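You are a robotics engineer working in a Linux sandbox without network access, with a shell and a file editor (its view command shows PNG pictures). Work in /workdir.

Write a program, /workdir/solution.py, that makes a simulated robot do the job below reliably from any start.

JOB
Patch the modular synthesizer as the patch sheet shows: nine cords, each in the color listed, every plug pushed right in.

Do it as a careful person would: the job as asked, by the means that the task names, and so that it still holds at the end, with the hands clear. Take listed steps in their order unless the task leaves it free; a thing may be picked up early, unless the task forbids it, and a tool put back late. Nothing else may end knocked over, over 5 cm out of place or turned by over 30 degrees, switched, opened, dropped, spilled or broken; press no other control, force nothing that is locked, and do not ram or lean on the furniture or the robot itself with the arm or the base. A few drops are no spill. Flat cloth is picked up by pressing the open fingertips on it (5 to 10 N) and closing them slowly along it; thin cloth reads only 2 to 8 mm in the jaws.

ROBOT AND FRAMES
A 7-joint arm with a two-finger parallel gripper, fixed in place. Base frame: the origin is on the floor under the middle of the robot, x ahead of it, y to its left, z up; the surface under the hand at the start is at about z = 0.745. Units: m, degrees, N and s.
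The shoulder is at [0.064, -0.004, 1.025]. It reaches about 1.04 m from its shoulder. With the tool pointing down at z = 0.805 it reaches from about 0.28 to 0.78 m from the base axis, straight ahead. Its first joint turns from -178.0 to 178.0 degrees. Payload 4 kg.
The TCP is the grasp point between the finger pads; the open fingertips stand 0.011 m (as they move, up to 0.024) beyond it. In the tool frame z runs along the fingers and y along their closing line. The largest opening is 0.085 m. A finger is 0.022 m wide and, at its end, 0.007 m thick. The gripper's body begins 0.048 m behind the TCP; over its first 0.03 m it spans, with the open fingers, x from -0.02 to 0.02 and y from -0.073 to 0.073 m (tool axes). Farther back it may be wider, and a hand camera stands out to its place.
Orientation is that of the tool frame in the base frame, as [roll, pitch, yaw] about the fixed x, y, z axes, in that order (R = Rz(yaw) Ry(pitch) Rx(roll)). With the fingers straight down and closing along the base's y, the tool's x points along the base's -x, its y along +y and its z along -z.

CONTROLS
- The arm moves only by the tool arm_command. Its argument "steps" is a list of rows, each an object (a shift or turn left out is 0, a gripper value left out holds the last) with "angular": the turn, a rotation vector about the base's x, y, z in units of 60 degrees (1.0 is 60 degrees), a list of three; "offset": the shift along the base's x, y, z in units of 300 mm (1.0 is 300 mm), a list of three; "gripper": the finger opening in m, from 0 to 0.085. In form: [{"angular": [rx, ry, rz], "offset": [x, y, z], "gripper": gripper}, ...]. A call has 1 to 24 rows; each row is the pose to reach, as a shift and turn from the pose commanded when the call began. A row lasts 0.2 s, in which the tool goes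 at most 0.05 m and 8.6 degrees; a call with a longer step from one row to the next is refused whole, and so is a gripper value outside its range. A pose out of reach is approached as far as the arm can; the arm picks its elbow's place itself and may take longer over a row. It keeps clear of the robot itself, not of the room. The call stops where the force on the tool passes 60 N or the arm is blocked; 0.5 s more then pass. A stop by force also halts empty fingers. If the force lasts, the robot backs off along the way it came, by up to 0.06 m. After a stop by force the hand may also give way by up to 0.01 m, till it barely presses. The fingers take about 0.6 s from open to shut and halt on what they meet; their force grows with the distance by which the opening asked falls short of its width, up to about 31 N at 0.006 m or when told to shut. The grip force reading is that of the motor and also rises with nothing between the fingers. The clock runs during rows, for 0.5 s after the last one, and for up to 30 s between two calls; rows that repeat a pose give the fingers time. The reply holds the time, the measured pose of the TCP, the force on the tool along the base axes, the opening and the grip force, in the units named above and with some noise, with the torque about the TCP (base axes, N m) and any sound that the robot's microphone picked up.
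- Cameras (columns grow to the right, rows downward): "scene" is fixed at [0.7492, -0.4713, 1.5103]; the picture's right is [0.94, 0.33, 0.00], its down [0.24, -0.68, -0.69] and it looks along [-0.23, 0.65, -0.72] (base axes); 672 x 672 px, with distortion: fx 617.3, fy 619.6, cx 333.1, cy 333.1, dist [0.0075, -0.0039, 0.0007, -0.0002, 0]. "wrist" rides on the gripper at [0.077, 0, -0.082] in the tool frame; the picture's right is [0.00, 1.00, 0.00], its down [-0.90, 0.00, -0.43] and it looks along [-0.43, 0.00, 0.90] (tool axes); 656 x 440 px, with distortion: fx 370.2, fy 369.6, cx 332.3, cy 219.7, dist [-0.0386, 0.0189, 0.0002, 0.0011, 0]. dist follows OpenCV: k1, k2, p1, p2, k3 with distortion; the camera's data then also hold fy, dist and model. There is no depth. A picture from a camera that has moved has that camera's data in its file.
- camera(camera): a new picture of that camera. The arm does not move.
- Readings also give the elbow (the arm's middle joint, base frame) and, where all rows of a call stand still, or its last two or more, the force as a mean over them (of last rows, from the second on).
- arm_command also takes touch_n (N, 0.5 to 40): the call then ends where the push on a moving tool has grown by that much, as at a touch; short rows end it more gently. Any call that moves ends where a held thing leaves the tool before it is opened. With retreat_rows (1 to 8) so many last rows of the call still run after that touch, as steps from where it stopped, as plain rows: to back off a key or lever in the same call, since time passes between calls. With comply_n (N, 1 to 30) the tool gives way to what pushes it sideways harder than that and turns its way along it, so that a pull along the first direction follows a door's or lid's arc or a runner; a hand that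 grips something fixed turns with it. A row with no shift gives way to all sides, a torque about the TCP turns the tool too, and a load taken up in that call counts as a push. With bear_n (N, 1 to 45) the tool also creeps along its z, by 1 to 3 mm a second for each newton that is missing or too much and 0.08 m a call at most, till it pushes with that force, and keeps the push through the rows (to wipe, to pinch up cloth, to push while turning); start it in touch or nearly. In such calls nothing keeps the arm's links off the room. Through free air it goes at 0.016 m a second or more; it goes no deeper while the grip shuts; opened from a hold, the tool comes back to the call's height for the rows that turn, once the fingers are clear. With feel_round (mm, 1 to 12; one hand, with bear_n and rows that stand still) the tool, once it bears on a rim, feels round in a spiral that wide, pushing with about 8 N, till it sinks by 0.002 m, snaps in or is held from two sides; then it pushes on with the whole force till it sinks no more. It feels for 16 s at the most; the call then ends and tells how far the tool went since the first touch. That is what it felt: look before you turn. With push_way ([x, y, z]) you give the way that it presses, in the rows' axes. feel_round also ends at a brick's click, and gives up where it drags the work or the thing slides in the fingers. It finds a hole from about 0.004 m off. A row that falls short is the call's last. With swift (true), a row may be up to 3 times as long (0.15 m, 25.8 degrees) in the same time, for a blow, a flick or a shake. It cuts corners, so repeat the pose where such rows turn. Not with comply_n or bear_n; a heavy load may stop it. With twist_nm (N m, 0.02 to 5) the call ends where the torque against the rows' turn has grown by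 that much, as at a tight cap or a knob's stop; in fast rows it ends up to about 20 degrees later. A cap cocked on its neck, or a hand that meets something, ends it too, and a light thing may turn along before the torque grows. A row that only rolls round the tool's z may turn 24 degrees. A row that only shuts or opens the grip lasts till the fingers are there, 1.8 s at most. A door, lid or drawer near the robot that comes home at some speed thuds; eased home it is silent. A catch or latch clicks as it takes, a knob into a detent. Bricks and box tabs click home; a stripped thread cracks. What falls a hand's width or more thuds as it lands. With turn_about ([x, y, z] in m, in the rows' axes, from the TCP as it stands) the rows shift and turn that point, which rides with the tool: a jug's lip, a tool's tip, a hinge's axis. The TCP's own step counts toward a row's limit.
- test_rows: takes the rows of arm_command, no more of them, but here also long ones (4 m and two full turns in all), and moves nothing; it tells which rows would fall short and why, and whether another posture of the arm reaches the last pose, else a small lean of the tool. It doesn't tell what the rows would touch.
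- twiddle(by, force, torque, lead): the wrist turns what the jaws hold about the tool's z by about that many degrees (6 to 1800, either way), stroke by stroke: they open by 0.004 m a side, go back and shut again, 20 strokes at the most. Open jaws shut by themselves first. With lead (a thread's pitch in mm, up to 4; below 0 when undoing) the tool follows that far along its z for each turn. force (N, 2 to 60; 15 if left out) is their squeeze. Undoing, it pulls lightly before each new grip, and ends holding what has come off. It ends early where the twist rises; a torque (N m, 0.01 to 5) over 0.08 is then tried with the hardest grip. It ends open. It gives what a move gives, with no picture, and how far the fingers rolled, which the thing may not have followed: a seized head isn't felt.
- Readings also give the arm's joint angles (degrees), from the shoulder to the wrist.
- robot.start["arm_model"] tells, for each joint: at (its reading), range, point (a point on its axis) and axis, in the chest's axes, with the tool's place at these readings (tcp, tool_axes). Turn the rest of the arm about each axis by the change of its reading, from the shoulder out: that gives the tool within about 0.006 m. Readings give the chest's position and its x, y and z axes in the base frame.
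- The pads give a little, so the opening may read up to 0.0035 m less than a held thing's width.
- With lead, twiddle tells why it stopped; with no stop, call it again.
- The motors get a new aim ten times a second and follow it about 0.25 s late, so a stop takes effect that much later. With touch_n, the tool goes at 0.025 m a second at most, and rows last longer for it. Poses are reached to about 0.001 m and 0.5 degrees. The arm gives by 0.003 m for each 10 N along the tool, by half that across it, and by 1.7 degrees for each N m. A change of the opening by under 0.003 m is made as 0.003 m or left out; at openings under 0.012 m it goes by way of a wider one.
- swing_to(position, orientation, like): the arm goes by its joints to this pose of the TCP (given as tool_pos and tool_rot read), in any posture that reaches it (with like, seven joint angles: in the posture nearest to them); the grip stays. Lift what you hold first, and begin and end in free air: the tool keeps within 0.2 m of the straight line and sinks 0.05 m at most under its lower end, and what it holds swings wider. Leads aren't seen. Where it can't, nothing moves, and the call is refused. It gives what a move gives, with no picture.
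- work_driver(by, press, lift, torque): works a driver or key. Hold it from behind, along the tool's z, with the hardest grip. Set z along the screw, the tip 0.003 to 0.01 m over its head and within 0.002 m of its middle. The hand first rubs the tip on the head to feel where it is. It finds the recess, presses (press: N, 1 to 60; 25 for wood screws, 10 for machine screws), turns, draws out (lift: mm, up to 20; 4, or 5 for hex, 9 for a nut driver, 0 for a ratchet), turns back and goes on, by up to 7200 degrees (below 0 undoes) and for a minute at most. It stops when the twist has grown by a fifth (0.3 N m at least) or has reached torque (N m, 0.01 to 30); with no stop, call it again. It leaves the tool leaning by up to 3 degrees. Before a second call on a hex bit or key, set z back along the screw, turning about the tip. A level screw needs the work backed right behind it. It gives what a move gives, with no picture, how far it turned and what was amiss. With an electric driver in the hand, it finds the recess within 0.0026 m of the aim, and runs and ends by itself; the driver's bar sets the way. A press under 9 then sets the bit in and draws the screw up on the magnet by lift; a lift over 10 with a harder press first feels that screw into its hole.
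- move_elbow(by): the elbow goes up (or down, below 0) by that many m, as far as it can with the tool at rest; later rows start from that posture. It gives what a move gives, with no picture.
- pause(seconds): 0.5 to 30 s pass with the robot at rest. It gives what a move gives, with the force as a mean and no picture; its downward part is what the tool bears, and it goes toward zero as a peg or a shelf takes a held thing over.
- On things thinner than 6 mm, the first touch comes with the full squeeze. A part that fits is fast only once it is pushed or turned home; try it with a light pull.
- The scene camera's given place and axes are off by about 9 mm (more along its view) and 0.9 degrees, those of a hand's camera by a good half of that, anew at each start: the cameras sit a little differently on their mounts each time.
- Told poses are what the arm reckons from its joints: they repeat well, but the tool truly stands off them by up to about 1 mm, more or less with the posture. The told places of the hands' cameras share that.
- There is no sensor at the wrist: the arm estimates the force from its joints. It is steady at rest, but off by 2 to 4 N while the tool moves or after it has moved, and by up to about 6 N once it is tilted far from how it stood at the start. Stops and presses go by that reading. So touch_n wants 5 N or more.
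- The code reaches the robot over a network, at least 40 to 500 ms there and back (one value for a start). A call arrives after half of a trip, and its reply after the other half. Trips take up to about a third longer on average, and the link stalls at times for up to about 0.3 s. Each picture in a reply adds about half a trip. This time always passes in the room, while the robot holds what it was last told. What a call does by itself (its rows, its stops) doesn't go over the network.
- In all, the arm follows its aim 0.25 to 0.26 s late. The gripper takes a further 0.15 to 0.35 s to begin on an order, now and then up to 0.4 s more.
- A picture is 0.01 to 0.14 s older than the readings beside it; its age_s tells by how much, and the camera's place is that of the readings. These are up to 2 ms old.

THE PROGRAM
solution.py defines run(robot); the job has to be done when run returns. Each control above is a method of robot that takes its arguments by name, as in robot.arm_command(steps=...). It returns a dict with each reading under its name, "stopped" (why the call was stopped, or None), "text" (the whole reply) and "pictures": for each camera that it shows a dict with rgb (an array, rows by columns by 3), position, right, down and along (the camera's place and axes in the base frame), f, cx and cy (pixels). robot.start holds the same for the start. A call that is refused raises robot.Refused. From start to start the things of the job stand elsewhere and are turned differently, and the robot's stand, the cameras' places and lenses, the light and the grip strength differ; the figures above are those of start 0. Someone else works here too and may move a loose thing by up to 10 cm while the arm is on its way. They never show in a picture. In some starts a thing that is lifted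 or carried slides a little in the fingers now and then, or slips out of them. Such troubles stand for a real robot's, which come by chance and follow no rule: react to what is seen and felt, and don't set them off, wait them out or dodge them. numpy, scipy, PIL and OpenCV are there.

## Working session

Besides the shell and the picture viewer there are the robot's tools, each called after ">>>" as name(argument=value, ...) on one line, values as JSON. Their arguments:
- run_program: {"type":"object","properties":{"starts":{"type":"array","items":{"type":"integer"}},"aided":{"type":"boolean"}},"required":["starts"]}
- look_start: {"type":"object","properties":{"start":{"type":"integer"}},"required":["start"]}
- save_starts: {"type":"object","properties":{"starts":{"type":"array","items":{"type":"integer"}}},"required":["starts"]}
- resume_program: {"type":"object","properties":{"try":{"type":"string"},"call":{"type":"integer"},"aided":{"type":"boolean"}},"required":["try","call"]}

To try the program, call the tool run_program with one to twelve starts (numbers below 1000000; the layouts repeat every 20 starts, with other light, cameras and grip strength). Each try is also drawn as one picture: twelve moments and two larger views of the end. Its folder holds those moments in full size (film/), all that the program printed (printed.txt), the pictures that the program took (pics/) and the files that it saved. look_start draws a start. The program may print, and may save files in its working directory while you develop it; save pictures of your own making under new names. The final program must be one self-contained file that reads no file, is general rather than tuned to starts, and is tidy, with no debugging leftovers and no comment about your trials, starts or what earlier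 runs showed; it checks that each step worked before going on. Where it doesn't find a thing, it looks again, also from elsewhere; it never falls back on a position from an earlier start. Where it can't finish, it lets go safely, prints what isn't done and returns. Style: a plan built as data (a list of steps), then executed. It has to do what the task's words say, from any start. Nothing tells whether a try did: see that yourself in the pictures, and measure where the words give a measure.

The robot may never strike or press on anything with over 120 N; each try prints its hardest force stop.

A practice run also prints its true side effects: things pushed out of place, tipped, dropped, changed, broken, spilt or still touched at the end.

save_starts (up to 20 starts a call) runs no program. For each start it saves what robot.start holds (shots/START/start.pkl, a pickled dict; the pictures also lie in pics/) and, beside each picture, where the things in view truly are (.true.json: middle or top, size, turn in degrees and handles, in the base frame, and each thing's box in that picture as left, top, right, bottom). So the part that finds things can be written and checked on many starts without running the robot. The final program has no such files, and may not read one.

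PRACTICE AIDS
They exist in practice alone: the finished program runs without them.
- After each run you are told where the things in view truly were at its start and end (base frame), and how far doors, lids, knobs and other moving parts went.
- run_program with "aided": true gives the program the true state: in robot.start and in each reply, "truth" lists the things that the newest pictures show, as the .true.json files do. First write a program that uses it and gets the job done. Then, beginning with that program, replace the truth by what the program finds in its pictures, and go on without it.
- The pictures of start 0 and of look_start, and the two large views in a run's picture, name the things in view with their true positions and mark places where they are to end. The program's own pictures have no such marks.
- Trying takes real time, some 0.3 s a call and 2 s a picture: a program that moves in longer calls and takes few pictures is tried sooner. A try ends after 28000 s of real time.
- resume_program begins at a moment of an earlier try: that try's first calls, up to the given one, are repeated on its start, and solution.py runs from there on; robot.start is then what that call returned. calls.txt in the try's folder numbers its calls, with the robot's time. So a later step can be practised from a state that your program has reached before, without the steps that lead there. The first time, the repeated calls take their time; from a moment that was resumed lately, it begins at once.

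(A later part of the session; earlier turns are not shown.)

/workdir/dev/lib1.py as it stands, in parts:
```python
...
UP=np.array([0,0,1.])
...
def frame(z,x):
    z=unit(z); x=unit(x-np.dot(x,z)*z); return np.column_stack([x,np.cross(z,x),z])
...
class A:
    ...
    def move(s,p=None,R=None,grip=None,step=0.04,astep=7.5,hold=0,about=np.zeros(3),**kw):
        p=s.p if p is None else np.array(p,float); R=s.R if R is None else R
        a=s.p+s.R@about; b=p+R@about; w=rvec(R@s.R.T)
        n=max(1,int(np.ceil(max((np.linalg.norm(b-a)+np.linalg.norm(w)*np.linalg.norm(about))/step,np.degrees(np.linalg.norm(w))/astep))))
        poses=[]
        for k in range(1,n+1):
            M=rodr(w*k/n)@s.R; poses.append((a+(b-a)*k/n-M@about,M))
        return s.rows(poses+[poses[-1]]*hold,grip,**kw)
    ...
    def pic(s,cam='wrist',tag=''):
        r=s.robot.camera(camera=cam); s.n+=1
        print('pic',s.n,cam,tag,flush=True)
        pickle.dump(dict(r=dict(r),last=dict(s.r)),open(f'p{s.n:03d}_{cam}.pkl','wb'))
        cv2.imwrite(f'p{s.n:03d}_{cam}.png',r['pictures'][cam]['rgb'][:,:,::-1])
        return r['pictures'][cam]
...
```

View /workdir/v/a.png

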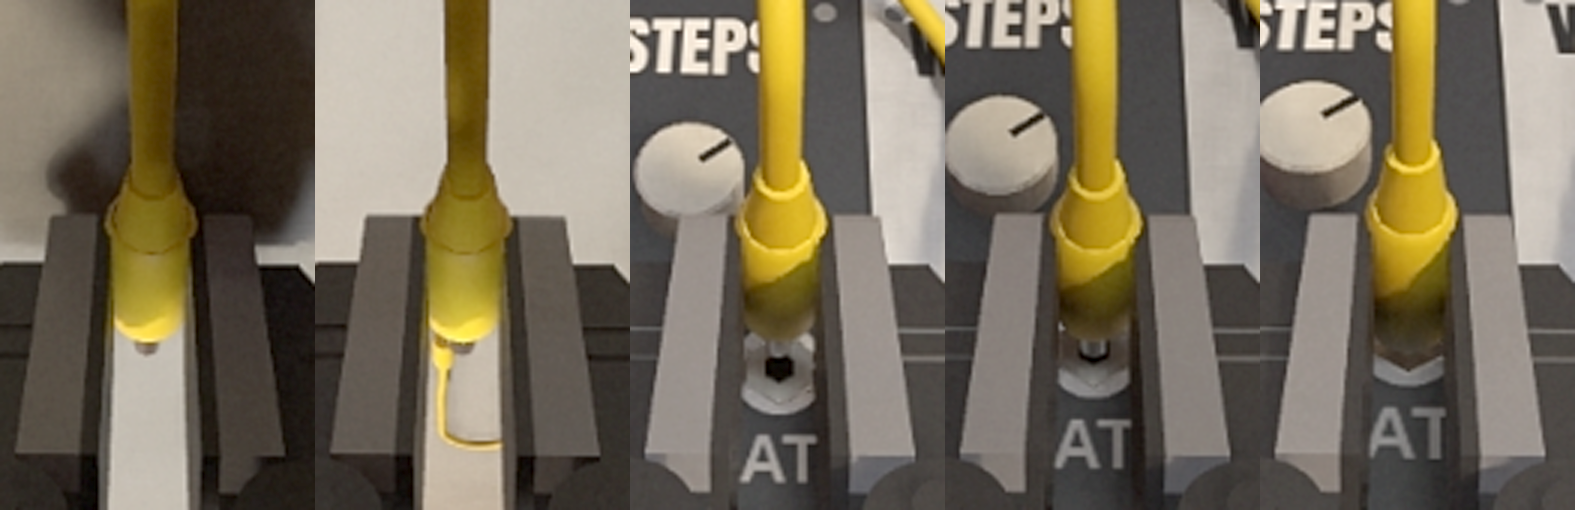

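```bash
cd /workdir; sed -n 16,22p runs/004_start2/calls.txt; cat > dev/e4.py <<'E'
def run(robot):
    a=A(robot); a.say=lambda *k:None
    z0=a.p[2]; p0=a.p.copy()
    def rep(tag):
        r=a.r; ex=[l for l in r['text'].split('\n') if 'sound' in l or 'click' in l or 'hear' in l or 'stop' in l]
        print(tag,'cmd %.1f'%((a.p[2]-z0)*1e3),'at',np.round((np.array(r['tool_pos'])-p0)*1e3,1),r['wrist_force'],r['ft_torque'],r['finger_gap'],*ex)
    for k in range(13):
        a.move(a.p-UP*0.002,hold=1); rep('dn')
        if a.r['wrist_force'][2]>35: break
    a.pic()
    for k in range(12):
        a.move(a.p+UP*0.002,hold=1); rep('up')
    a.pic()
E
cat dev/lib1.py dev/e4.py > solution.py
```

```text
16 16.0 s camera
17 16.2 s camera
18 17.5 s arm_command
19 17.6 s camera
20 25.1 s arm_command
21 25.3 s camera
22 26.6 s arm_command
```

>>> resume_program(try="runs/004_start2", call=18)

```text
start 2: the program ran to its end; ended at 44 s after 27 calls; force stops 0; side effects: yellow patch a is still touched; picture: runs/006_start2/film.png
truly, at the start (base frame, m): yellow synth cord middle [0.14, 0.385, 0.748]; yellow synth plug middle [0.217, 0.328, 0.75], turned 66.0 degrees; yellow synth plug middle [0.233, 0.36, 0.75], turned 65.0 degrees; yellow synth cord middle [0.408, 0.259, 0.748]; yellow synth plug middle [0.468, 0.184, 0.75], turned 51.0 degrees; yellow synth plug middle [0.491, 0.211, 0.75], turned 50.0 degrees; yellow synth cord middle [0.817, -0.095, 0.748]; yellow synth plug middle [0.733, -0.048, 0.75], turned 50.0 degrees; yellow synth plug middle [0.756, -0.02, 0.75], turned -136.0 degrees; blue synth cord middle [0.285, 0.229, 0.748]; blue synth plug middle [0.335, 0.147, 0.75], turned -139.0 degrees; blue synth plug middle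 [0.362, 0.171, 0.75], turned 42.0 degrees; blue synth cord middle [0.724, -0.182, 0.748]; blue synth plug middle [0.665, -0.107, 0.75], turned 29.0 degrees; blue synth plug middle [0.697, -0.09, 0.75], turned 27.0 degrees; blue synth cord middle [0.319, 0.52, 0.748]
truly, at the end (base frame, m): yellow synth cord middle [0.14, 0.385, 0.748]; yellow synth plug middle [0.217, 0.328, 0.75], turned 66.0 degrees; yellow synth cord middle [0.529, 0.336, 0.823]; yellow synth plug middle [0.512, 0.339, 0.819], turned -128.0 degrees; yellow synth plug middle [0.468, 0.243, 0.765], turned -77.0 degrees; yellow synth cord middle [0.817, -0.095, 0.748]; yellow synth plug middle [0.733, -0.048, 0.75], turned 50.0 degrees; yellow synth plug middle [0.756, -0.02, 0.75], turned -136.0 degrees; blue synth cord middle [0.285, 0.229, 0.748]; blue synth plug middle [0.335, 0.147, 0.75], turned -139.0 degrees; blue synth cord middle [0.724, -0.182, 0.748]; blue synth plug middle [0.665, -0.107, 0.75], turned 29.0 degrees; blue synth plug middle [0.697, -0.09, 0.75], turned 27.0 degrees; blue synth cord middle [0.319, 0.52, 0.748]; blue synth plug middle [0.381, 0.446, 0.75], turned -130.0 degrees; blue synth plug middle [0.404, 0.474, 0.75], turned 51.0 degrees
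dn cmd -2.0 at [-0.1  0.  -2.1] [-1.4, -1.0, -0.6] [0.36, -0.3, -0.26] 0.0093
dn cmd -4.0 at [ 0.  0. -4.] [-1.4, -2.0, 0.0] [0.29, -0.18, -0.06] 0.0093
dn cmd -6.0 at [ 0.1  0.1 -5.4] [1.1, 0.3, 2.4] [0.13, 0.03, 0.04] 0.0093
dn cmd -8.0 at [ 0.1  0.1 -6.4] [-0.3, -0.3, 5.1] [0.14, -0.13, -0.04] 0.0093
dn cmd -10.0 at [ 0.  0. -7.] [-0.2, -0.8, 6.4] [0.21, -0.13, 0.02] 0.0093
dn cmd -12.0 at [-0.2 -0.1 -7.6] [-0.5, -2.5, 6.9] [0.53, -0.26, 0.12] 0.0093
dn cmd -14.0 at [  0.    0.  -10.5] [-0.9, -2.0, 5.4] [0.51, -0.37, -0.14] 0.0093
dn cmd -16.0 at [ -0.1   0.  -10.8] [-1.6, -2.2, 8.2] [0.49, -0.41, -0.19] 0.0093
dn cmd -18.0 at [ -0.2  -0.2 -11.6] [-1.0, -2.8, 11.2] [0.57, -0.35, -0.19] 0.0093
dn cmd -20.0 at [ -0.3  -0.2 -12. ] [-1.6, -4.0, 13.7] [0.55, -0.42, -0.16] 0.0093
dn cmd -22.0 at [ -0.2  -0.1 -12.5] [-1.0, -5.0, 16.0] [0.63, -0.46, 0.06] 0.0093
dn cmd -24.0 at [  0.1   0.6 -12.9] [-0.5, -3.0, 17.9] [0.71, -0.58, 0.0] 0.0093
dn cmd -26.0 at [  0.4   1.  -13.3] [-2.7, -3.6, 19.4] [0.77, -0.74, -0.17] 0.0093
pic 1 wrist 
up cmd -24.0 at [  0.6   1.1 -13.3] [-2.5, -2.2, 16.8] [0.78, -0.74, -0.17] 0.0093
up cmd -22.0 at [  0.7   1.1 -13.4] [-2.2, -1.8, 13.5] [0.74, -0.69, -0.15] 0.0093
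up cmd -20.0 at [  0.8   1.2 -13.4] [-2.4, -1.5, 10.7] [0.71, -0.66, -0.21] 0.0093
up cmd -18.0 at [  0.7   1.2 -13.3] [-0.7, -0.5, 7.5] [0.67, -0.65, -0.21] 0.0093
up cmd -16.0 at [  0.7   1.2 -13.2] [-0.3, -0.2, 4.0] [0.65, -0.65, -0.19] 0.0093
up cmd -14.0 at [  0.8   1.1 -13.1] [-1.4, 0.6, 0.9] [0.64, -0.56, -0.18] 0.0093
up cmd -12.0 at [  0.5   0.6 -12.9] [-1.0, 2.7, -2.0] [0.43, -0.45, -0.36] 0.0093
up cmd -10.0 at [  0.6   0.7 -12.7] [-1.5, 0.8, -8.8] [0.25, -0.34, -0.38] 0.0093
up cmd -8.0 at [ 0.5  0.6 -8.8] [-3.0, -0.1, -5.4] [0.26, -0.28, -0.5] 0.0093
up cmd -6.0 at [ 0.6  0.7 -5. ] [-0.4, 0.7, -0.9] [0.28, -0.24, -0.3] 0.0093
up cmd -4.0 at [ 0.3 -0.3 -4.2] [0.6, 0.7, -2.0] [0.45, -0.17, -0.21] 0.0093
up cmd -2.0 at [ 0.3 -0.1 -2.2] [0.2, -0.6, -1.7] [0.36, -0.29, -0.23] 0.0093
pic 2 wrist
```

```bash
cd /workdir; mkdir -p src; cat > src/a_head.py <<'E'
"""Patch the modular synthesizer as its patch sheet shows.

A plug is taken from the table with the hand leaning over its cord, turned upright and pushed into its jack.
Places on the synthesizer are given in the panel frame: x along the panel to the right, y to its back, z up,
with the origin on the panel in the middle of the upper row of jacks. Poses are 4 x 4 matrices.
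"""
import itertools
from dataclasses import dataclass
import os, pickle, time  #DBG

import cv2
import numpy as np
from scipy.optimize import least_squares
from scipy.spatial.transform import Rotation

cv2.setNumThreads(1)

# ---------------------------------------------------------------- the job

PATCH_SHEET = [
    ("yellow", "CLOCK: BEAT", "STEPS: CLOCK"),
    ("yellow", "CLOCK: BAR", "WOBBLE: RESET"),
    ("yellow", "STEPS: GATE", "SHAPE: GATE"),
    ("blue", "STEPS: PITCH", "TONE: PITCH"),
    ("blue", "WOBBLE: SINE", "FILTER: SWEEP"),
    ("blue", "SHAPE: OUT", "LEVEL: GAIN"),
    ("red", "TONE: RAMP", "FILTER: IN"),
    ("red", "FILTER: OUT", "LEVEL: IN"),
    ("red", "LEVEL: OUT", "MAIN: IN"),
]
COLOURS = ("yellow", "blue", "red")

# Module, its upper jacks from left to right, its lower jack. Light and dark modules alternate.
MODULES = [
    ("CLOCK", ["BEAT"], "BAR"),
    ("STEPS", ["CLOCK", "GATE"], "PITCH"),
    ("WOBBLE", ["RESET", "SINE"], "SQUARE"),
    ("TONE", ["PITCH", "RAMP"], "PULSE"),
    ("SHAPE", ["GATE"], "OUT"),
    ("FILTER", ["IN", "SWEEP"], "OUT"),
    ("LEVEL", ["IN", "GAIN"], "OUT"),
    ("MAIN", ["IN"], "PHONES"),
]
MODULE_WIDTH = 0.054
MODULE_X = (np.arange(len(MODULES)) - 3.5) * MODULE_WIDTH
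PANEL_FRONT, PANEL_BACK = -0.0623, 0.0663
LOWER_ROW, KNOB_ROW = -0.0381, 0.0275
RING_RADIUS, NUT_HEIGHT = 0.0065, 0.0015
CASE_HEIGHT = 0.0504
CASE_LOW, CASE_HIGH = np.array([-0.236, -0.070, -0.06]), np.array([0.236, 0.074, 0.0])
TABLE_Z = 0.745


def list_jacks():
    jacks = {}
    for x, (module, upper, lower) in zip(MODULE_X, MODULES):
        for k, name in enumerate(upper):
            shift = (k - (len(upper) - 1) / 2) * MODULE_WIDTH / 2
            jacks[f"{module}: {name}"] = np.array([x + shift, 0.0, NUT_HEIGHT])
        jacks[f"{module}: {lower}"] = np.array([x, LOWER_ROW, NUT_HEIGHT])
    return jacks


JACKS = list_jacks()

# A plug: the pin stands out of the barrel's front face, the strain relief follows behind the barrel.
PIN, BARREL, RELIEF = 0.012, 0.025, 0.010
BARREL_RADIUS, CORD_RADIUS, CORD_LENGTH = 0.0045, 0.002, 0.28

# The hand, in the tool frame, with the fingers nearly shut.
FINGER_END, FINGER_HALF_WIDTH = 0.024, 0.011
PINCH = np.array([0.0, 0.0, 0.02])

X, Y, UP = np.eye(3)


class Trouble(Exception):
    """A step did not work."""


def log(*a):  #DBG
    with open("log.txt", "a") as f:  #DBG
        print(*[np.round(x, 4) if isinstance(x, (np.ndarray, float)) else x for x in a], file=f)  #DBG


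# ---------------------------------------------------------------- geometry

def unit(v):
    v = np.asarray(v, float)
    return v / np.maximum(np.linalg.norm(v, axis=-1, keepdims=True), 1e-12)


def norm(v):
    return np.linalg.norm(v, axis=-1)


def rotation(vector):
    return Rotation.from_rotvec(vector).as_matrix()


def rotation_vector(matrix):
    return Rotation.from_matrix(matrix).as_rotvec()


def about(axis, degrees):
    return rotation(unit(axis) * np.radians(degrees))


def angle_between(a, b):
    return np.degrees(np.arccos(np.clip(np.sum(unit(a) * unit(b), -1), -1, 1)))


def level(v):
    return unit(v * np.array([1.0, 1.0, 0.0]))


def axes(z, x):
    """The rotation with this z axis whose x axis is nearest to the given one."""
    z = unit(z)
    x = unit(x - (x @ z) * z)
    return np.column_stack([x, np.cross(z, x), z])


def pose(place, turn=np.eye(3), point=np.zeros(3)):
    """The pose with this rotation that puts its own `point` at `place`."""
    matrix = np.eye(4)
    matrix[:3, :3] = turn
    matrix[:3, 3] = place - turn @ point
    return matrix


def apply(frame, points):
    return points @ frame[:3, :3].T + frame[:3, 3]


def inverse(frame):
    return pose(np.zeros(3), frame[:3, :3].T, frame[:3, 3])


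def shifted(frame, by):
    return pose(frame[:3, 3] + by, frame[:3, :3])


def small_pose(six):
    return pose(six[:3], rotation(six[3:]))


def between(a, b, fractions):
    """Poses on the way from a to b, along which the pinch point goes straight."""
    f = np.asarray(fractions, float)[:, None]
    turns = rotation(f * rotation_vector(b[:3, :3] @ a[:3, :3].T)) @ a[:3, :3]
    way = np.tile(np.eye(4), (len(f), 1, 1))
    way[:, :3, :3] = turns
    way[:, :3, 3] = (1 - f) * apply(a, PINCH) + f * apply(b, PINCH) - turns @ PINCH
    return way


def path_through(poses, step=0.04, turn=7.5):
    """Rows through the given poses, after the first, at most `step` m and `turn` degrees apart."""
    rows = []
    for a, b in zip(poses, poses[1:]):
        angle = norm(rotation_vector(b[:3, :3] @ a[:3, :3].T))
        length = norm(apply(b, PINCH) - apply(a, PINCH)) + angle * norm(PINCH)
        count = max(1, int(np.ceil(max(length / step, np.degrees(angle) / turn))))
        rows.extend(between(a, b, np.arange(1, count + 1) / count))
    return np.array(rows)


E
cat > src/b_view.py <<'E'
# ---------------------------------------------------------------- pictures

def sample(image, pixels):
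    """Bilinear values of an image at pixel places of any shape."""
    flat = np.asarray(pixels, np.float32).reshape(-1, 2)
    padded = np.zeros((len(flat) // 256 * 256 + 256, 2), np.float32)
    padded[:len(flat)] = flat
    values = cv2.remap(image, padded.reshape(-1, 256, 2), None, cv2.INTER_LINEAR, borderMode=cv2.BORDER_REPLICATE)
    return values.reshape(-1)[:len(flat)].reshape(np.shape(pixels)[:-1])


def disc(radius):
    return cv2.getStructuringElement(cv2.MORPH_ELLIPSE, (2 * radius + 1, 2 * radius + 1))


class View:
    """A picture with its camera."""

    def __init__(self, picture, correction=np.zeros(6)):
        self.rgb = picture["rgb"]
        self.focal = np.array([picture["f"], picture.get("fy", picture["f"])], float)
        self.centre = np.array([picture["cx"], picture["cy"]], float)
        self.distortion = np.array(picture.get("dist", np.zeros(5)), float)
        turn = Rotation.from_matrix(np.column_stack([picture[k] for k in ("right", "down", "along")])).as_matrix()
        self.told = pose(np.array(picture["position"], float), turn)
        self.camera = self.told @ small_pose(correction)
        self.grey = cv2.cvtColor(self.rgb, cv2.COLOR_RGB2GRAY).astype(np.float32)
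        self.hand = np.zeros(self.grey.shape, np.float32)
        self.tool = None
        self._masks, self._fields = None, {}

    @property
    def place(self):
        return self.camera[:3, 3]

    def project(self, points, camera=None):
        camera = self.camera if camera is None else camera
        local = (points - camera[:3, 3]) @ camera[:3, :3]
        depth = np.maximum(local[..., 2], 1e-4)
        x, y = np.clip(local[..., 0] / depth, -4, 4), np.clip(local[..., 1] / depth, -4, 4)
        k1, k2, p1, p2, k3 = self.distortion
        r = np.minimum(x * x + y * y, 2.0)
        radial = 1 + r * (k1 + r * (k2 + r * k3))
        bent = np.stack([x * radial + 2 * p1 * x * y + p2 * (r + 2 * x * x),
                         y * radial + p1 * (r + 2 * y * y) + 2 * p2 * x * y], -1)
        return bent * self.focal + self.centre

    def rays(self, pixels):
        """Directions through pixels, scaled to unit depth."""
        matrix = np.array([[self.focal[0], 0, self.centre[0]], [0, self.focal[1], self.centre[1]], [0, 0, 1]])
        flat = cv2.undistortPoints(np.asarray(pixels, float).reshape(-1, 1, 2), matrix, self.distortion)[:, 0]
        return np.column_stack([flat, np.ones(len(flat))]) @ self.camera[:3, :3].T

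    def pixel_size(self, points):
        """Metres per pixel at these points."""
        return np.maximum((points - self.place) @ self.camera[:3, 2], 1e-4) / self.focal[0]

    def shows(self, pixels, margin=2):
        """Which pixel places lie in the picture and are not behind the hand."""
        height, width = self.grey.shape
        inside = np.all((pixels >= margin) & (pixels <= np.array([width, height]) - 1 - margin), -1)
        return inside & (sample(self.hand, pixels) < 0.5)

    @property
    def masks(self):
        if self._masks is None:
            self._masks = colour_masks(self.rgb)
        return self._masks

    @property
    def cords(self):
        return self.masks["yellow"] | self.masks["blue"] | self.masks["red"]

    def field(self, colour):
        """Signed distance in pixels to the outline of a colour, positive inside; other cords may cross it."""
        if colour not in self._fields:
            mask = self.masks[colour]
            mask = mask | (cv2.morphologyEx(mask, cv2.MORPH_CLOSE, disc(7)) & cv2.dilate(self.cords & ~mask, disc(1)))
            inner = cv2.distanceTransform(mask, cv2.DIST_L2, cv2.DIST_MASK_PRECISE)
            outer = cv2.distanceTransform(1 - mask, cv2.DIST_L2, cv2.DIST_MASK_PRECISE)
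            signed = np.where(mask > 0, inner - 0.5, 0.5 - np.minimum(outer, 200)).astype(np.float32)
            self._fields[colour] = cv2.GaussianBlur(signed, (0, 0), 0.6)
        return self._fields[colour]


def colour_masks(rgb):
    """Where a picture shows the yellow, blue and red of the cords."""
    hue, saturation, value = cv2.split(cv2.cvtColor(cv2.GaussianBlur(rgb.astype(np.float32), (0, 0), 0.6), cv2.COLOR_RGB2HSV))
    chroma = saturation * value
    masks = {
        "yellow": (hue > 36) & (hue < 70) & (saturation > 0.55) & (chroma > 22),
        "blue": (hue > 205) & (hue < 240) & (saturation > 0.42) & (chroma > 22),
        "red": ((hue < 13) | (hue > 345)) & (saturation > 0.55) & (chroma > 25),
    }
    return {name: cv2.morphologyEx(mask.astype(np.uint8), cv2.MORPH_CLOSE, disc(1)) for name, mask in masks.items()}


# ---------------------------------------------------------------- finding the panel

def panel_edges():
    """Points on the printed edges of the panel, their normals from dark to light, and which are straight."""
    points, normals = [], []
    half = MODULE_WIDTH / 2 - 0.0003
    for x in MODULE_X[::2]:
        for side in (-1, 1):
            for y in np.linspace(PANEL_FRONT + 0.004, PANEL_BACK - 0.004, 25):
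                points.append([x + side * half, y, 0])
                normals.append(-side * X)
        for y, normal in ((PANEL_FRONT, Y), (PANEL_BACK, -Y)):
            for shift in np.linspace(-0.016, 0.016, 9):
                points.append([x + shift, y, 0])
                normals.append(normal)
    straight = len(points)
    for jack in JACKS.values():
        light = np.floor(jack[0] / MODULE_WIDTH) % 2 == 0
        for angle in np.linspace(0, 2 * np.pi, 16, endpoint=False):
            out = np.array([np.cos(angle), np.sin(angle), 0])
            points.append(jack * [1, 1, 0] + RING_RADIUS * out)
            normals.append(out if light else -out)
    return np.array(points), np.array(normals), np.arange(len(points)) < straight


EDGE_POINTS, EDGE_NORMALS, EDGE_STRAIGHT = panel_edges()


def panel_pose(four):
    return pose(four[:3], rotation(UP * four[3]))


def panel_numbers(panel):
    return np.append(panel[:3, 3], np.arctan2(panel[1, 0], panel[0, 0]))


def guess_panels(view, height):
    """Likely poses of the panel, from its stripes in a picture laid flat at the panel's height."""
    cell, reach, half = 0.005, 220, 46
    xs = np.arange(-reach, reach + 1) * cell
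    grid = np.stack([*np.meshgrid(xs, xs), np.full((len(xs), len(xs)), height)], -1)
    pixels = view.project(grid)
    flat = cv2.GaussianBlur(np.log(sample(view.grey, pixels) + 15), (0, 0), 1)
    flat = np.tanh((flat - cv2.GaussianBlur(flat, (0, 0), 8)) / 0.25) * view.shows(pixels)
    local = grid[reach - half:reach + half + 1, reach - half:reach + half + 1]
    places = grid[half:-half, half:-half]
    found = []
    for yaw in np.radians(np.arange(-180, 180, 2.0)):
        turn = rotation(UP * yaw)
        x, y = local @ turn[:, 0], local @ turn[:, 1]
        inside = (np.abs(x) < 4 * MODULE_WIDTH) & (y > PANEL_FRONT) & (y < PANEL_BACK)
        stripes = np.where(np.floor(x / MODULE_WIDTH) % 2 == 0, 1, -1) * inside / inside.sum()
        match = cv2.matchTemplate(flat.astype(np.float32), stripes.astype(np.float32), cv2.TM_CCORR)
        match[places @ turn[:, 1] < 0.15] = -1
        best = np.unravel_index(match.argmax(), match.shape)
        found.append((match[best], np.append(places[best], yaw)))
    guesses = []
    for score, four in sorted(found, key=lambda item: -item[0]):
        if score > 0.2 and all(norm(four[:2] - other[:2]) > 0.04 for other in guesses):
            guesses.append(four)
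    return [panel_pose(four) for four in guesses[:3]]


def match_edges(view, panel, reach):
    """The panel's edges near where they are expected: indices, pixels, normals in the picture, share found."""
    index = np.flatnonzero(EDGE_STRAIGHT | (reach < 0.0035))
    offsets = np.linspace(-reach, reach, 25)
    pixels = view.project(apply(panel, EDGE_POINTS[index, None] + offsets[:, None] * EDGE_NORMALS[index, None]))
    free = view.shows(pixels).all(1) & (sample(view.cords.astype(np.float32), pixels).max(1) < 0.3)
    profile = np.log(sample(view.grey, pixels) + 10)
    slope = np.gradient(cv2.GaussianBlur(np.exp(profile), (5, 1), 1), axis=1)
    peak = np.clip(slope.argmax(1), 2, len(offsets) - 3)
    rows = np.arange(len(index))
    before, at, after = (slope[rows, peak + k] for k in (-1, 0, 1))
    fine = np.clip(0.5 * (after - before) / np.maximum(2 * at - before - after, 1e-6), -1, 1)
    rise = profile[rows, np.minimum(peak + 5, 24)] - profile[rows, np.maximum(peak - 5, 0)]
    good = free & (rise > 0.25) & (at >= slope.max(1))
    found = pixels[rows, peak] + fine[:, None] * (pixels[rows, peak + 1] - pixels[rows, peak - 1]) / 2
    tangent = view.project(apply(panel, EDGE_POINTS[index] + 1e-3 * np.cross(UP, EDGE_NORMALS[index]))) - pixels[:, 12]
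    normal = unit(tangent[:, ::-1] * [1, -1])
    return index[good], found[good], normal[good], free.sum()


def fit_panel(views, panel, reaches, correction=None, height_error=0.003):
    """Fit the panel's pose to views, and the hand camera's correction too if one is given.

    Returns the pose, the correction and the share of the visible edges that agree.
    """
    first = panel_numbers(panel)
    numbers = first if correction is None else np.append(first, correction)

    def misfit(x, matches):
        parts = []
        for view, (index, found, normal, _) in zip(views, matches):
            camera = view.camera if correction is None else view.told @ small_pose(x[4:])
            parts.append(np.sum((view.project(apply(panel_pose(x), EDGE_POINTS[index]), camera) - found) * normal, 1))
        return np.concatenate(parts)

    def with_priors(x, matches):
        spread = np.array([0.05, 0.05, height_error, 0.2] + [0.005] * 3 + [0.01] * 3)[:len(x)]
        return np.append(misfit(x, matches), np.tile((x - np.append(first, np.zeros(len(x) - 4))) / spread * 0.1, 8))

    share = 0.0
    for reach in reaches:
        matches = [match_edges(view, panel_pose(numbers), reach) for view in views]
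        if sum(len(match[0]) for match in matches) < 30:
            return panel, correction, 0.0
        numbers = least_squares(with_priors, numbers, args=(matches,), x_scale=0.01, loss="cauchy",
                                f_scale=max(0.4, reach * 300), max_nfev=25).x
        share = np.sum(np.abs(misfit(numbers, matches)) < 0.8) / sum(match[3] for match in matches)
        if correction is not None:
            for view in views:
                view.camera = view.told @ small_pose(numbers[4:])
    return panel_pose(numbers), None if correction is None else numbers[4:], share


E
cat > dev/t_panel.py <<'E'
import time,pickle
exec(open('src/a_head.py').read()+open('src/b_view.py').read())
for i in range(20):
    s=pickle.load(open(f'shots/{i}/start.pkl','rb')); t=time.time(); v=View(s['pictures']['scene'])
    G=guess_panels(v,0.7954); t1=time.time()-t; o=[]
    for g in G:
        p,_,sh=fit_panel([v],g,(0.012,0.006,0.003)); o.append((panel_numbers(p).round(3).tolist(),round(sh,2)))
    T=pose(np.array(s['tool_pos']),Rotation.from_euler('xyz',s['tool_rot'],degrees=True).as_matrix()); M=inverse(T)@View(s['pictures']['wrist']).told
    print(i,round(t1,1),o[0],[k[1] for k in o[1:]],M[:3,3].round(4),M[:3,2].round(3))
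E
python3 dev/t_panel.py
```

```text
0 0.4 ([0.651, 0.261, 0.782, -0.844], np.float64(0.98)) [np.float64(0.05), np.float64(0.07)] [ 0.0768  0.0003 -0.081 ] [-0.429  0.001  0.903]
1 0.4 ([0.677, 0.321, 0.818, -0.875], np.float64(0.93)) [np.float64(0.1), np.float64(0.07)] [ 0.0772 -0.     -0.0809] [-0.431 -0.001  0.902]
2 0.4 ([0.591, 0.259, 0.784, -0.656], np.float64(1.0)) [np.float64(0.06), np.float64(0.08)] [ 0.0772  0.0001 -0.0811] [-0.431  0.     0.903]
3 0.4 ([0.271, -0.569, 0.8, -2.365], np.float64(1.0)) [0.0, np.float64(0.04)] [ 0.0767 -0.0002 -0.0807] [-0.43   0.001  0.903]
4 0.4 ([0.662, 0.337, 0.795, -0.877], np.float64(1.0)) [np.float64(0.6), np.float64(0.04)] [ 0.0768  0.0001 -0.0809] [-0.432  0.001  0.902]
5 0.4 ([0.602, 0.378, 0.799, -0.805], np.float64(0.99)) [0.0, 0.0] [ 0.0771  0.0002 -0.0811] [-0.431  0.001  0.902]
6 0.3 ([0.608, 0.229, 0.808, -0.805], np.float64(1.0)) [np.float64(0.08), np.float64(0.04)] [ 0.0768 -0.0001 -0.0809] [-0.429  0.     0.903]
7 0.3 ([0.595, 0.374, 0.813, -0.819], np.float64(0.98)) [np.float64(0.12), np.float64(0.04)] [ 0.0766  0.0002 -0.0809] [-0.43  -0.001  0.903]
8 0.4 ([0.667, 0.318, 0.777, -0.792], np.float64(0.79)) [np.float64(0.04), 0.0] [ 0.077   0.0002 -0.0808] [-0.43   0.     0.903]
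9 0.3 ([0.631, 0.188, 0.796, -0.827], np.float64(0.97)) [np.float64(0.09), np.float64(0.05)] [ 0.0767 -0.0004 -0.0808] [-0.429 -0.     0.903]
10 0.4 ([0.615, 0.4, 0.791, -0.742], np.float64(0.99)) [np.float64(0.61), np.float64(0.11)] [ 0.0767  0.0002 -0.0809] [-0.431 -0.     0.902]
11 0.4 ([0.568, 0.322, 0.792, -0.765], np.float64(1.0)) [np.float64(0.09), np.float64(0.03)] [ 0.0765  0.     -0.0811] [-0.429  0.001  0.903]
12 0.3 ([0.573, 0.305, 0.8, -0.795], np.float64(1.0)) [np.float64(0.05), np.float64(0.05)] [ 0.0769 -0.0004 -0.081 ] [-0.432  0.     0.902]
13 0.3 ([0.687, -0.145, 0.775, -1.555], np.float64(0.98)) [np.float64(0.43), np.float64(0.09)] [ 0.0769  0.0002 -0.0808] [-0.431 -0.001  0.903]
14 0.3 ([0.504, 0.389, 0.797, -0.768], np.float64(1.0)) [np.float64(0.07), np.float64(0.07)] [ 0.0768 -0.0003 -0.081 ] [-0.43   0.001  0.903]
15 0.4 ([0.656, 0.38, 0.777, -0.841], np.float64(0.98)) [np.float64(0.58), np.float64(0.12)] [ 0.0772 -0.0001 -0.0808] [-0.43  -0.001  0.903]
16 0.3 ([0.649, 0.364, 0.802, -0.82], np.float64(1.0)) [np.float64(0.08), np.float64(0.05)] [ 0.077  -0.0001 -0.0811] [-0.431 -0.001  0.902]
17 0.3 ([0.636, 0.384, 0.765, -0.833], np.float64(0.96)) [np.float64(0.08), np.float64(0.07)] [ 0.0769  0.     -0.0808] [-0.43   0.     0.903]
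18 0.3 ([0.608, 0.339, 0.819, -0.747], np.float64(0.96)) [np.float64(0.08), np.float64(0.09)] [ 0.0771  0.     -0.081 ] [-0.431  0.001  0.902]
19 0.3 ([0.63, 0.174, 0.784, -0.867], np.float64(0.99)) [np.float64(0.06), np.float64(0.06)] [ 0.0771 -0.0001 -0.0809] [-0.429 -0.001  0.903]
```

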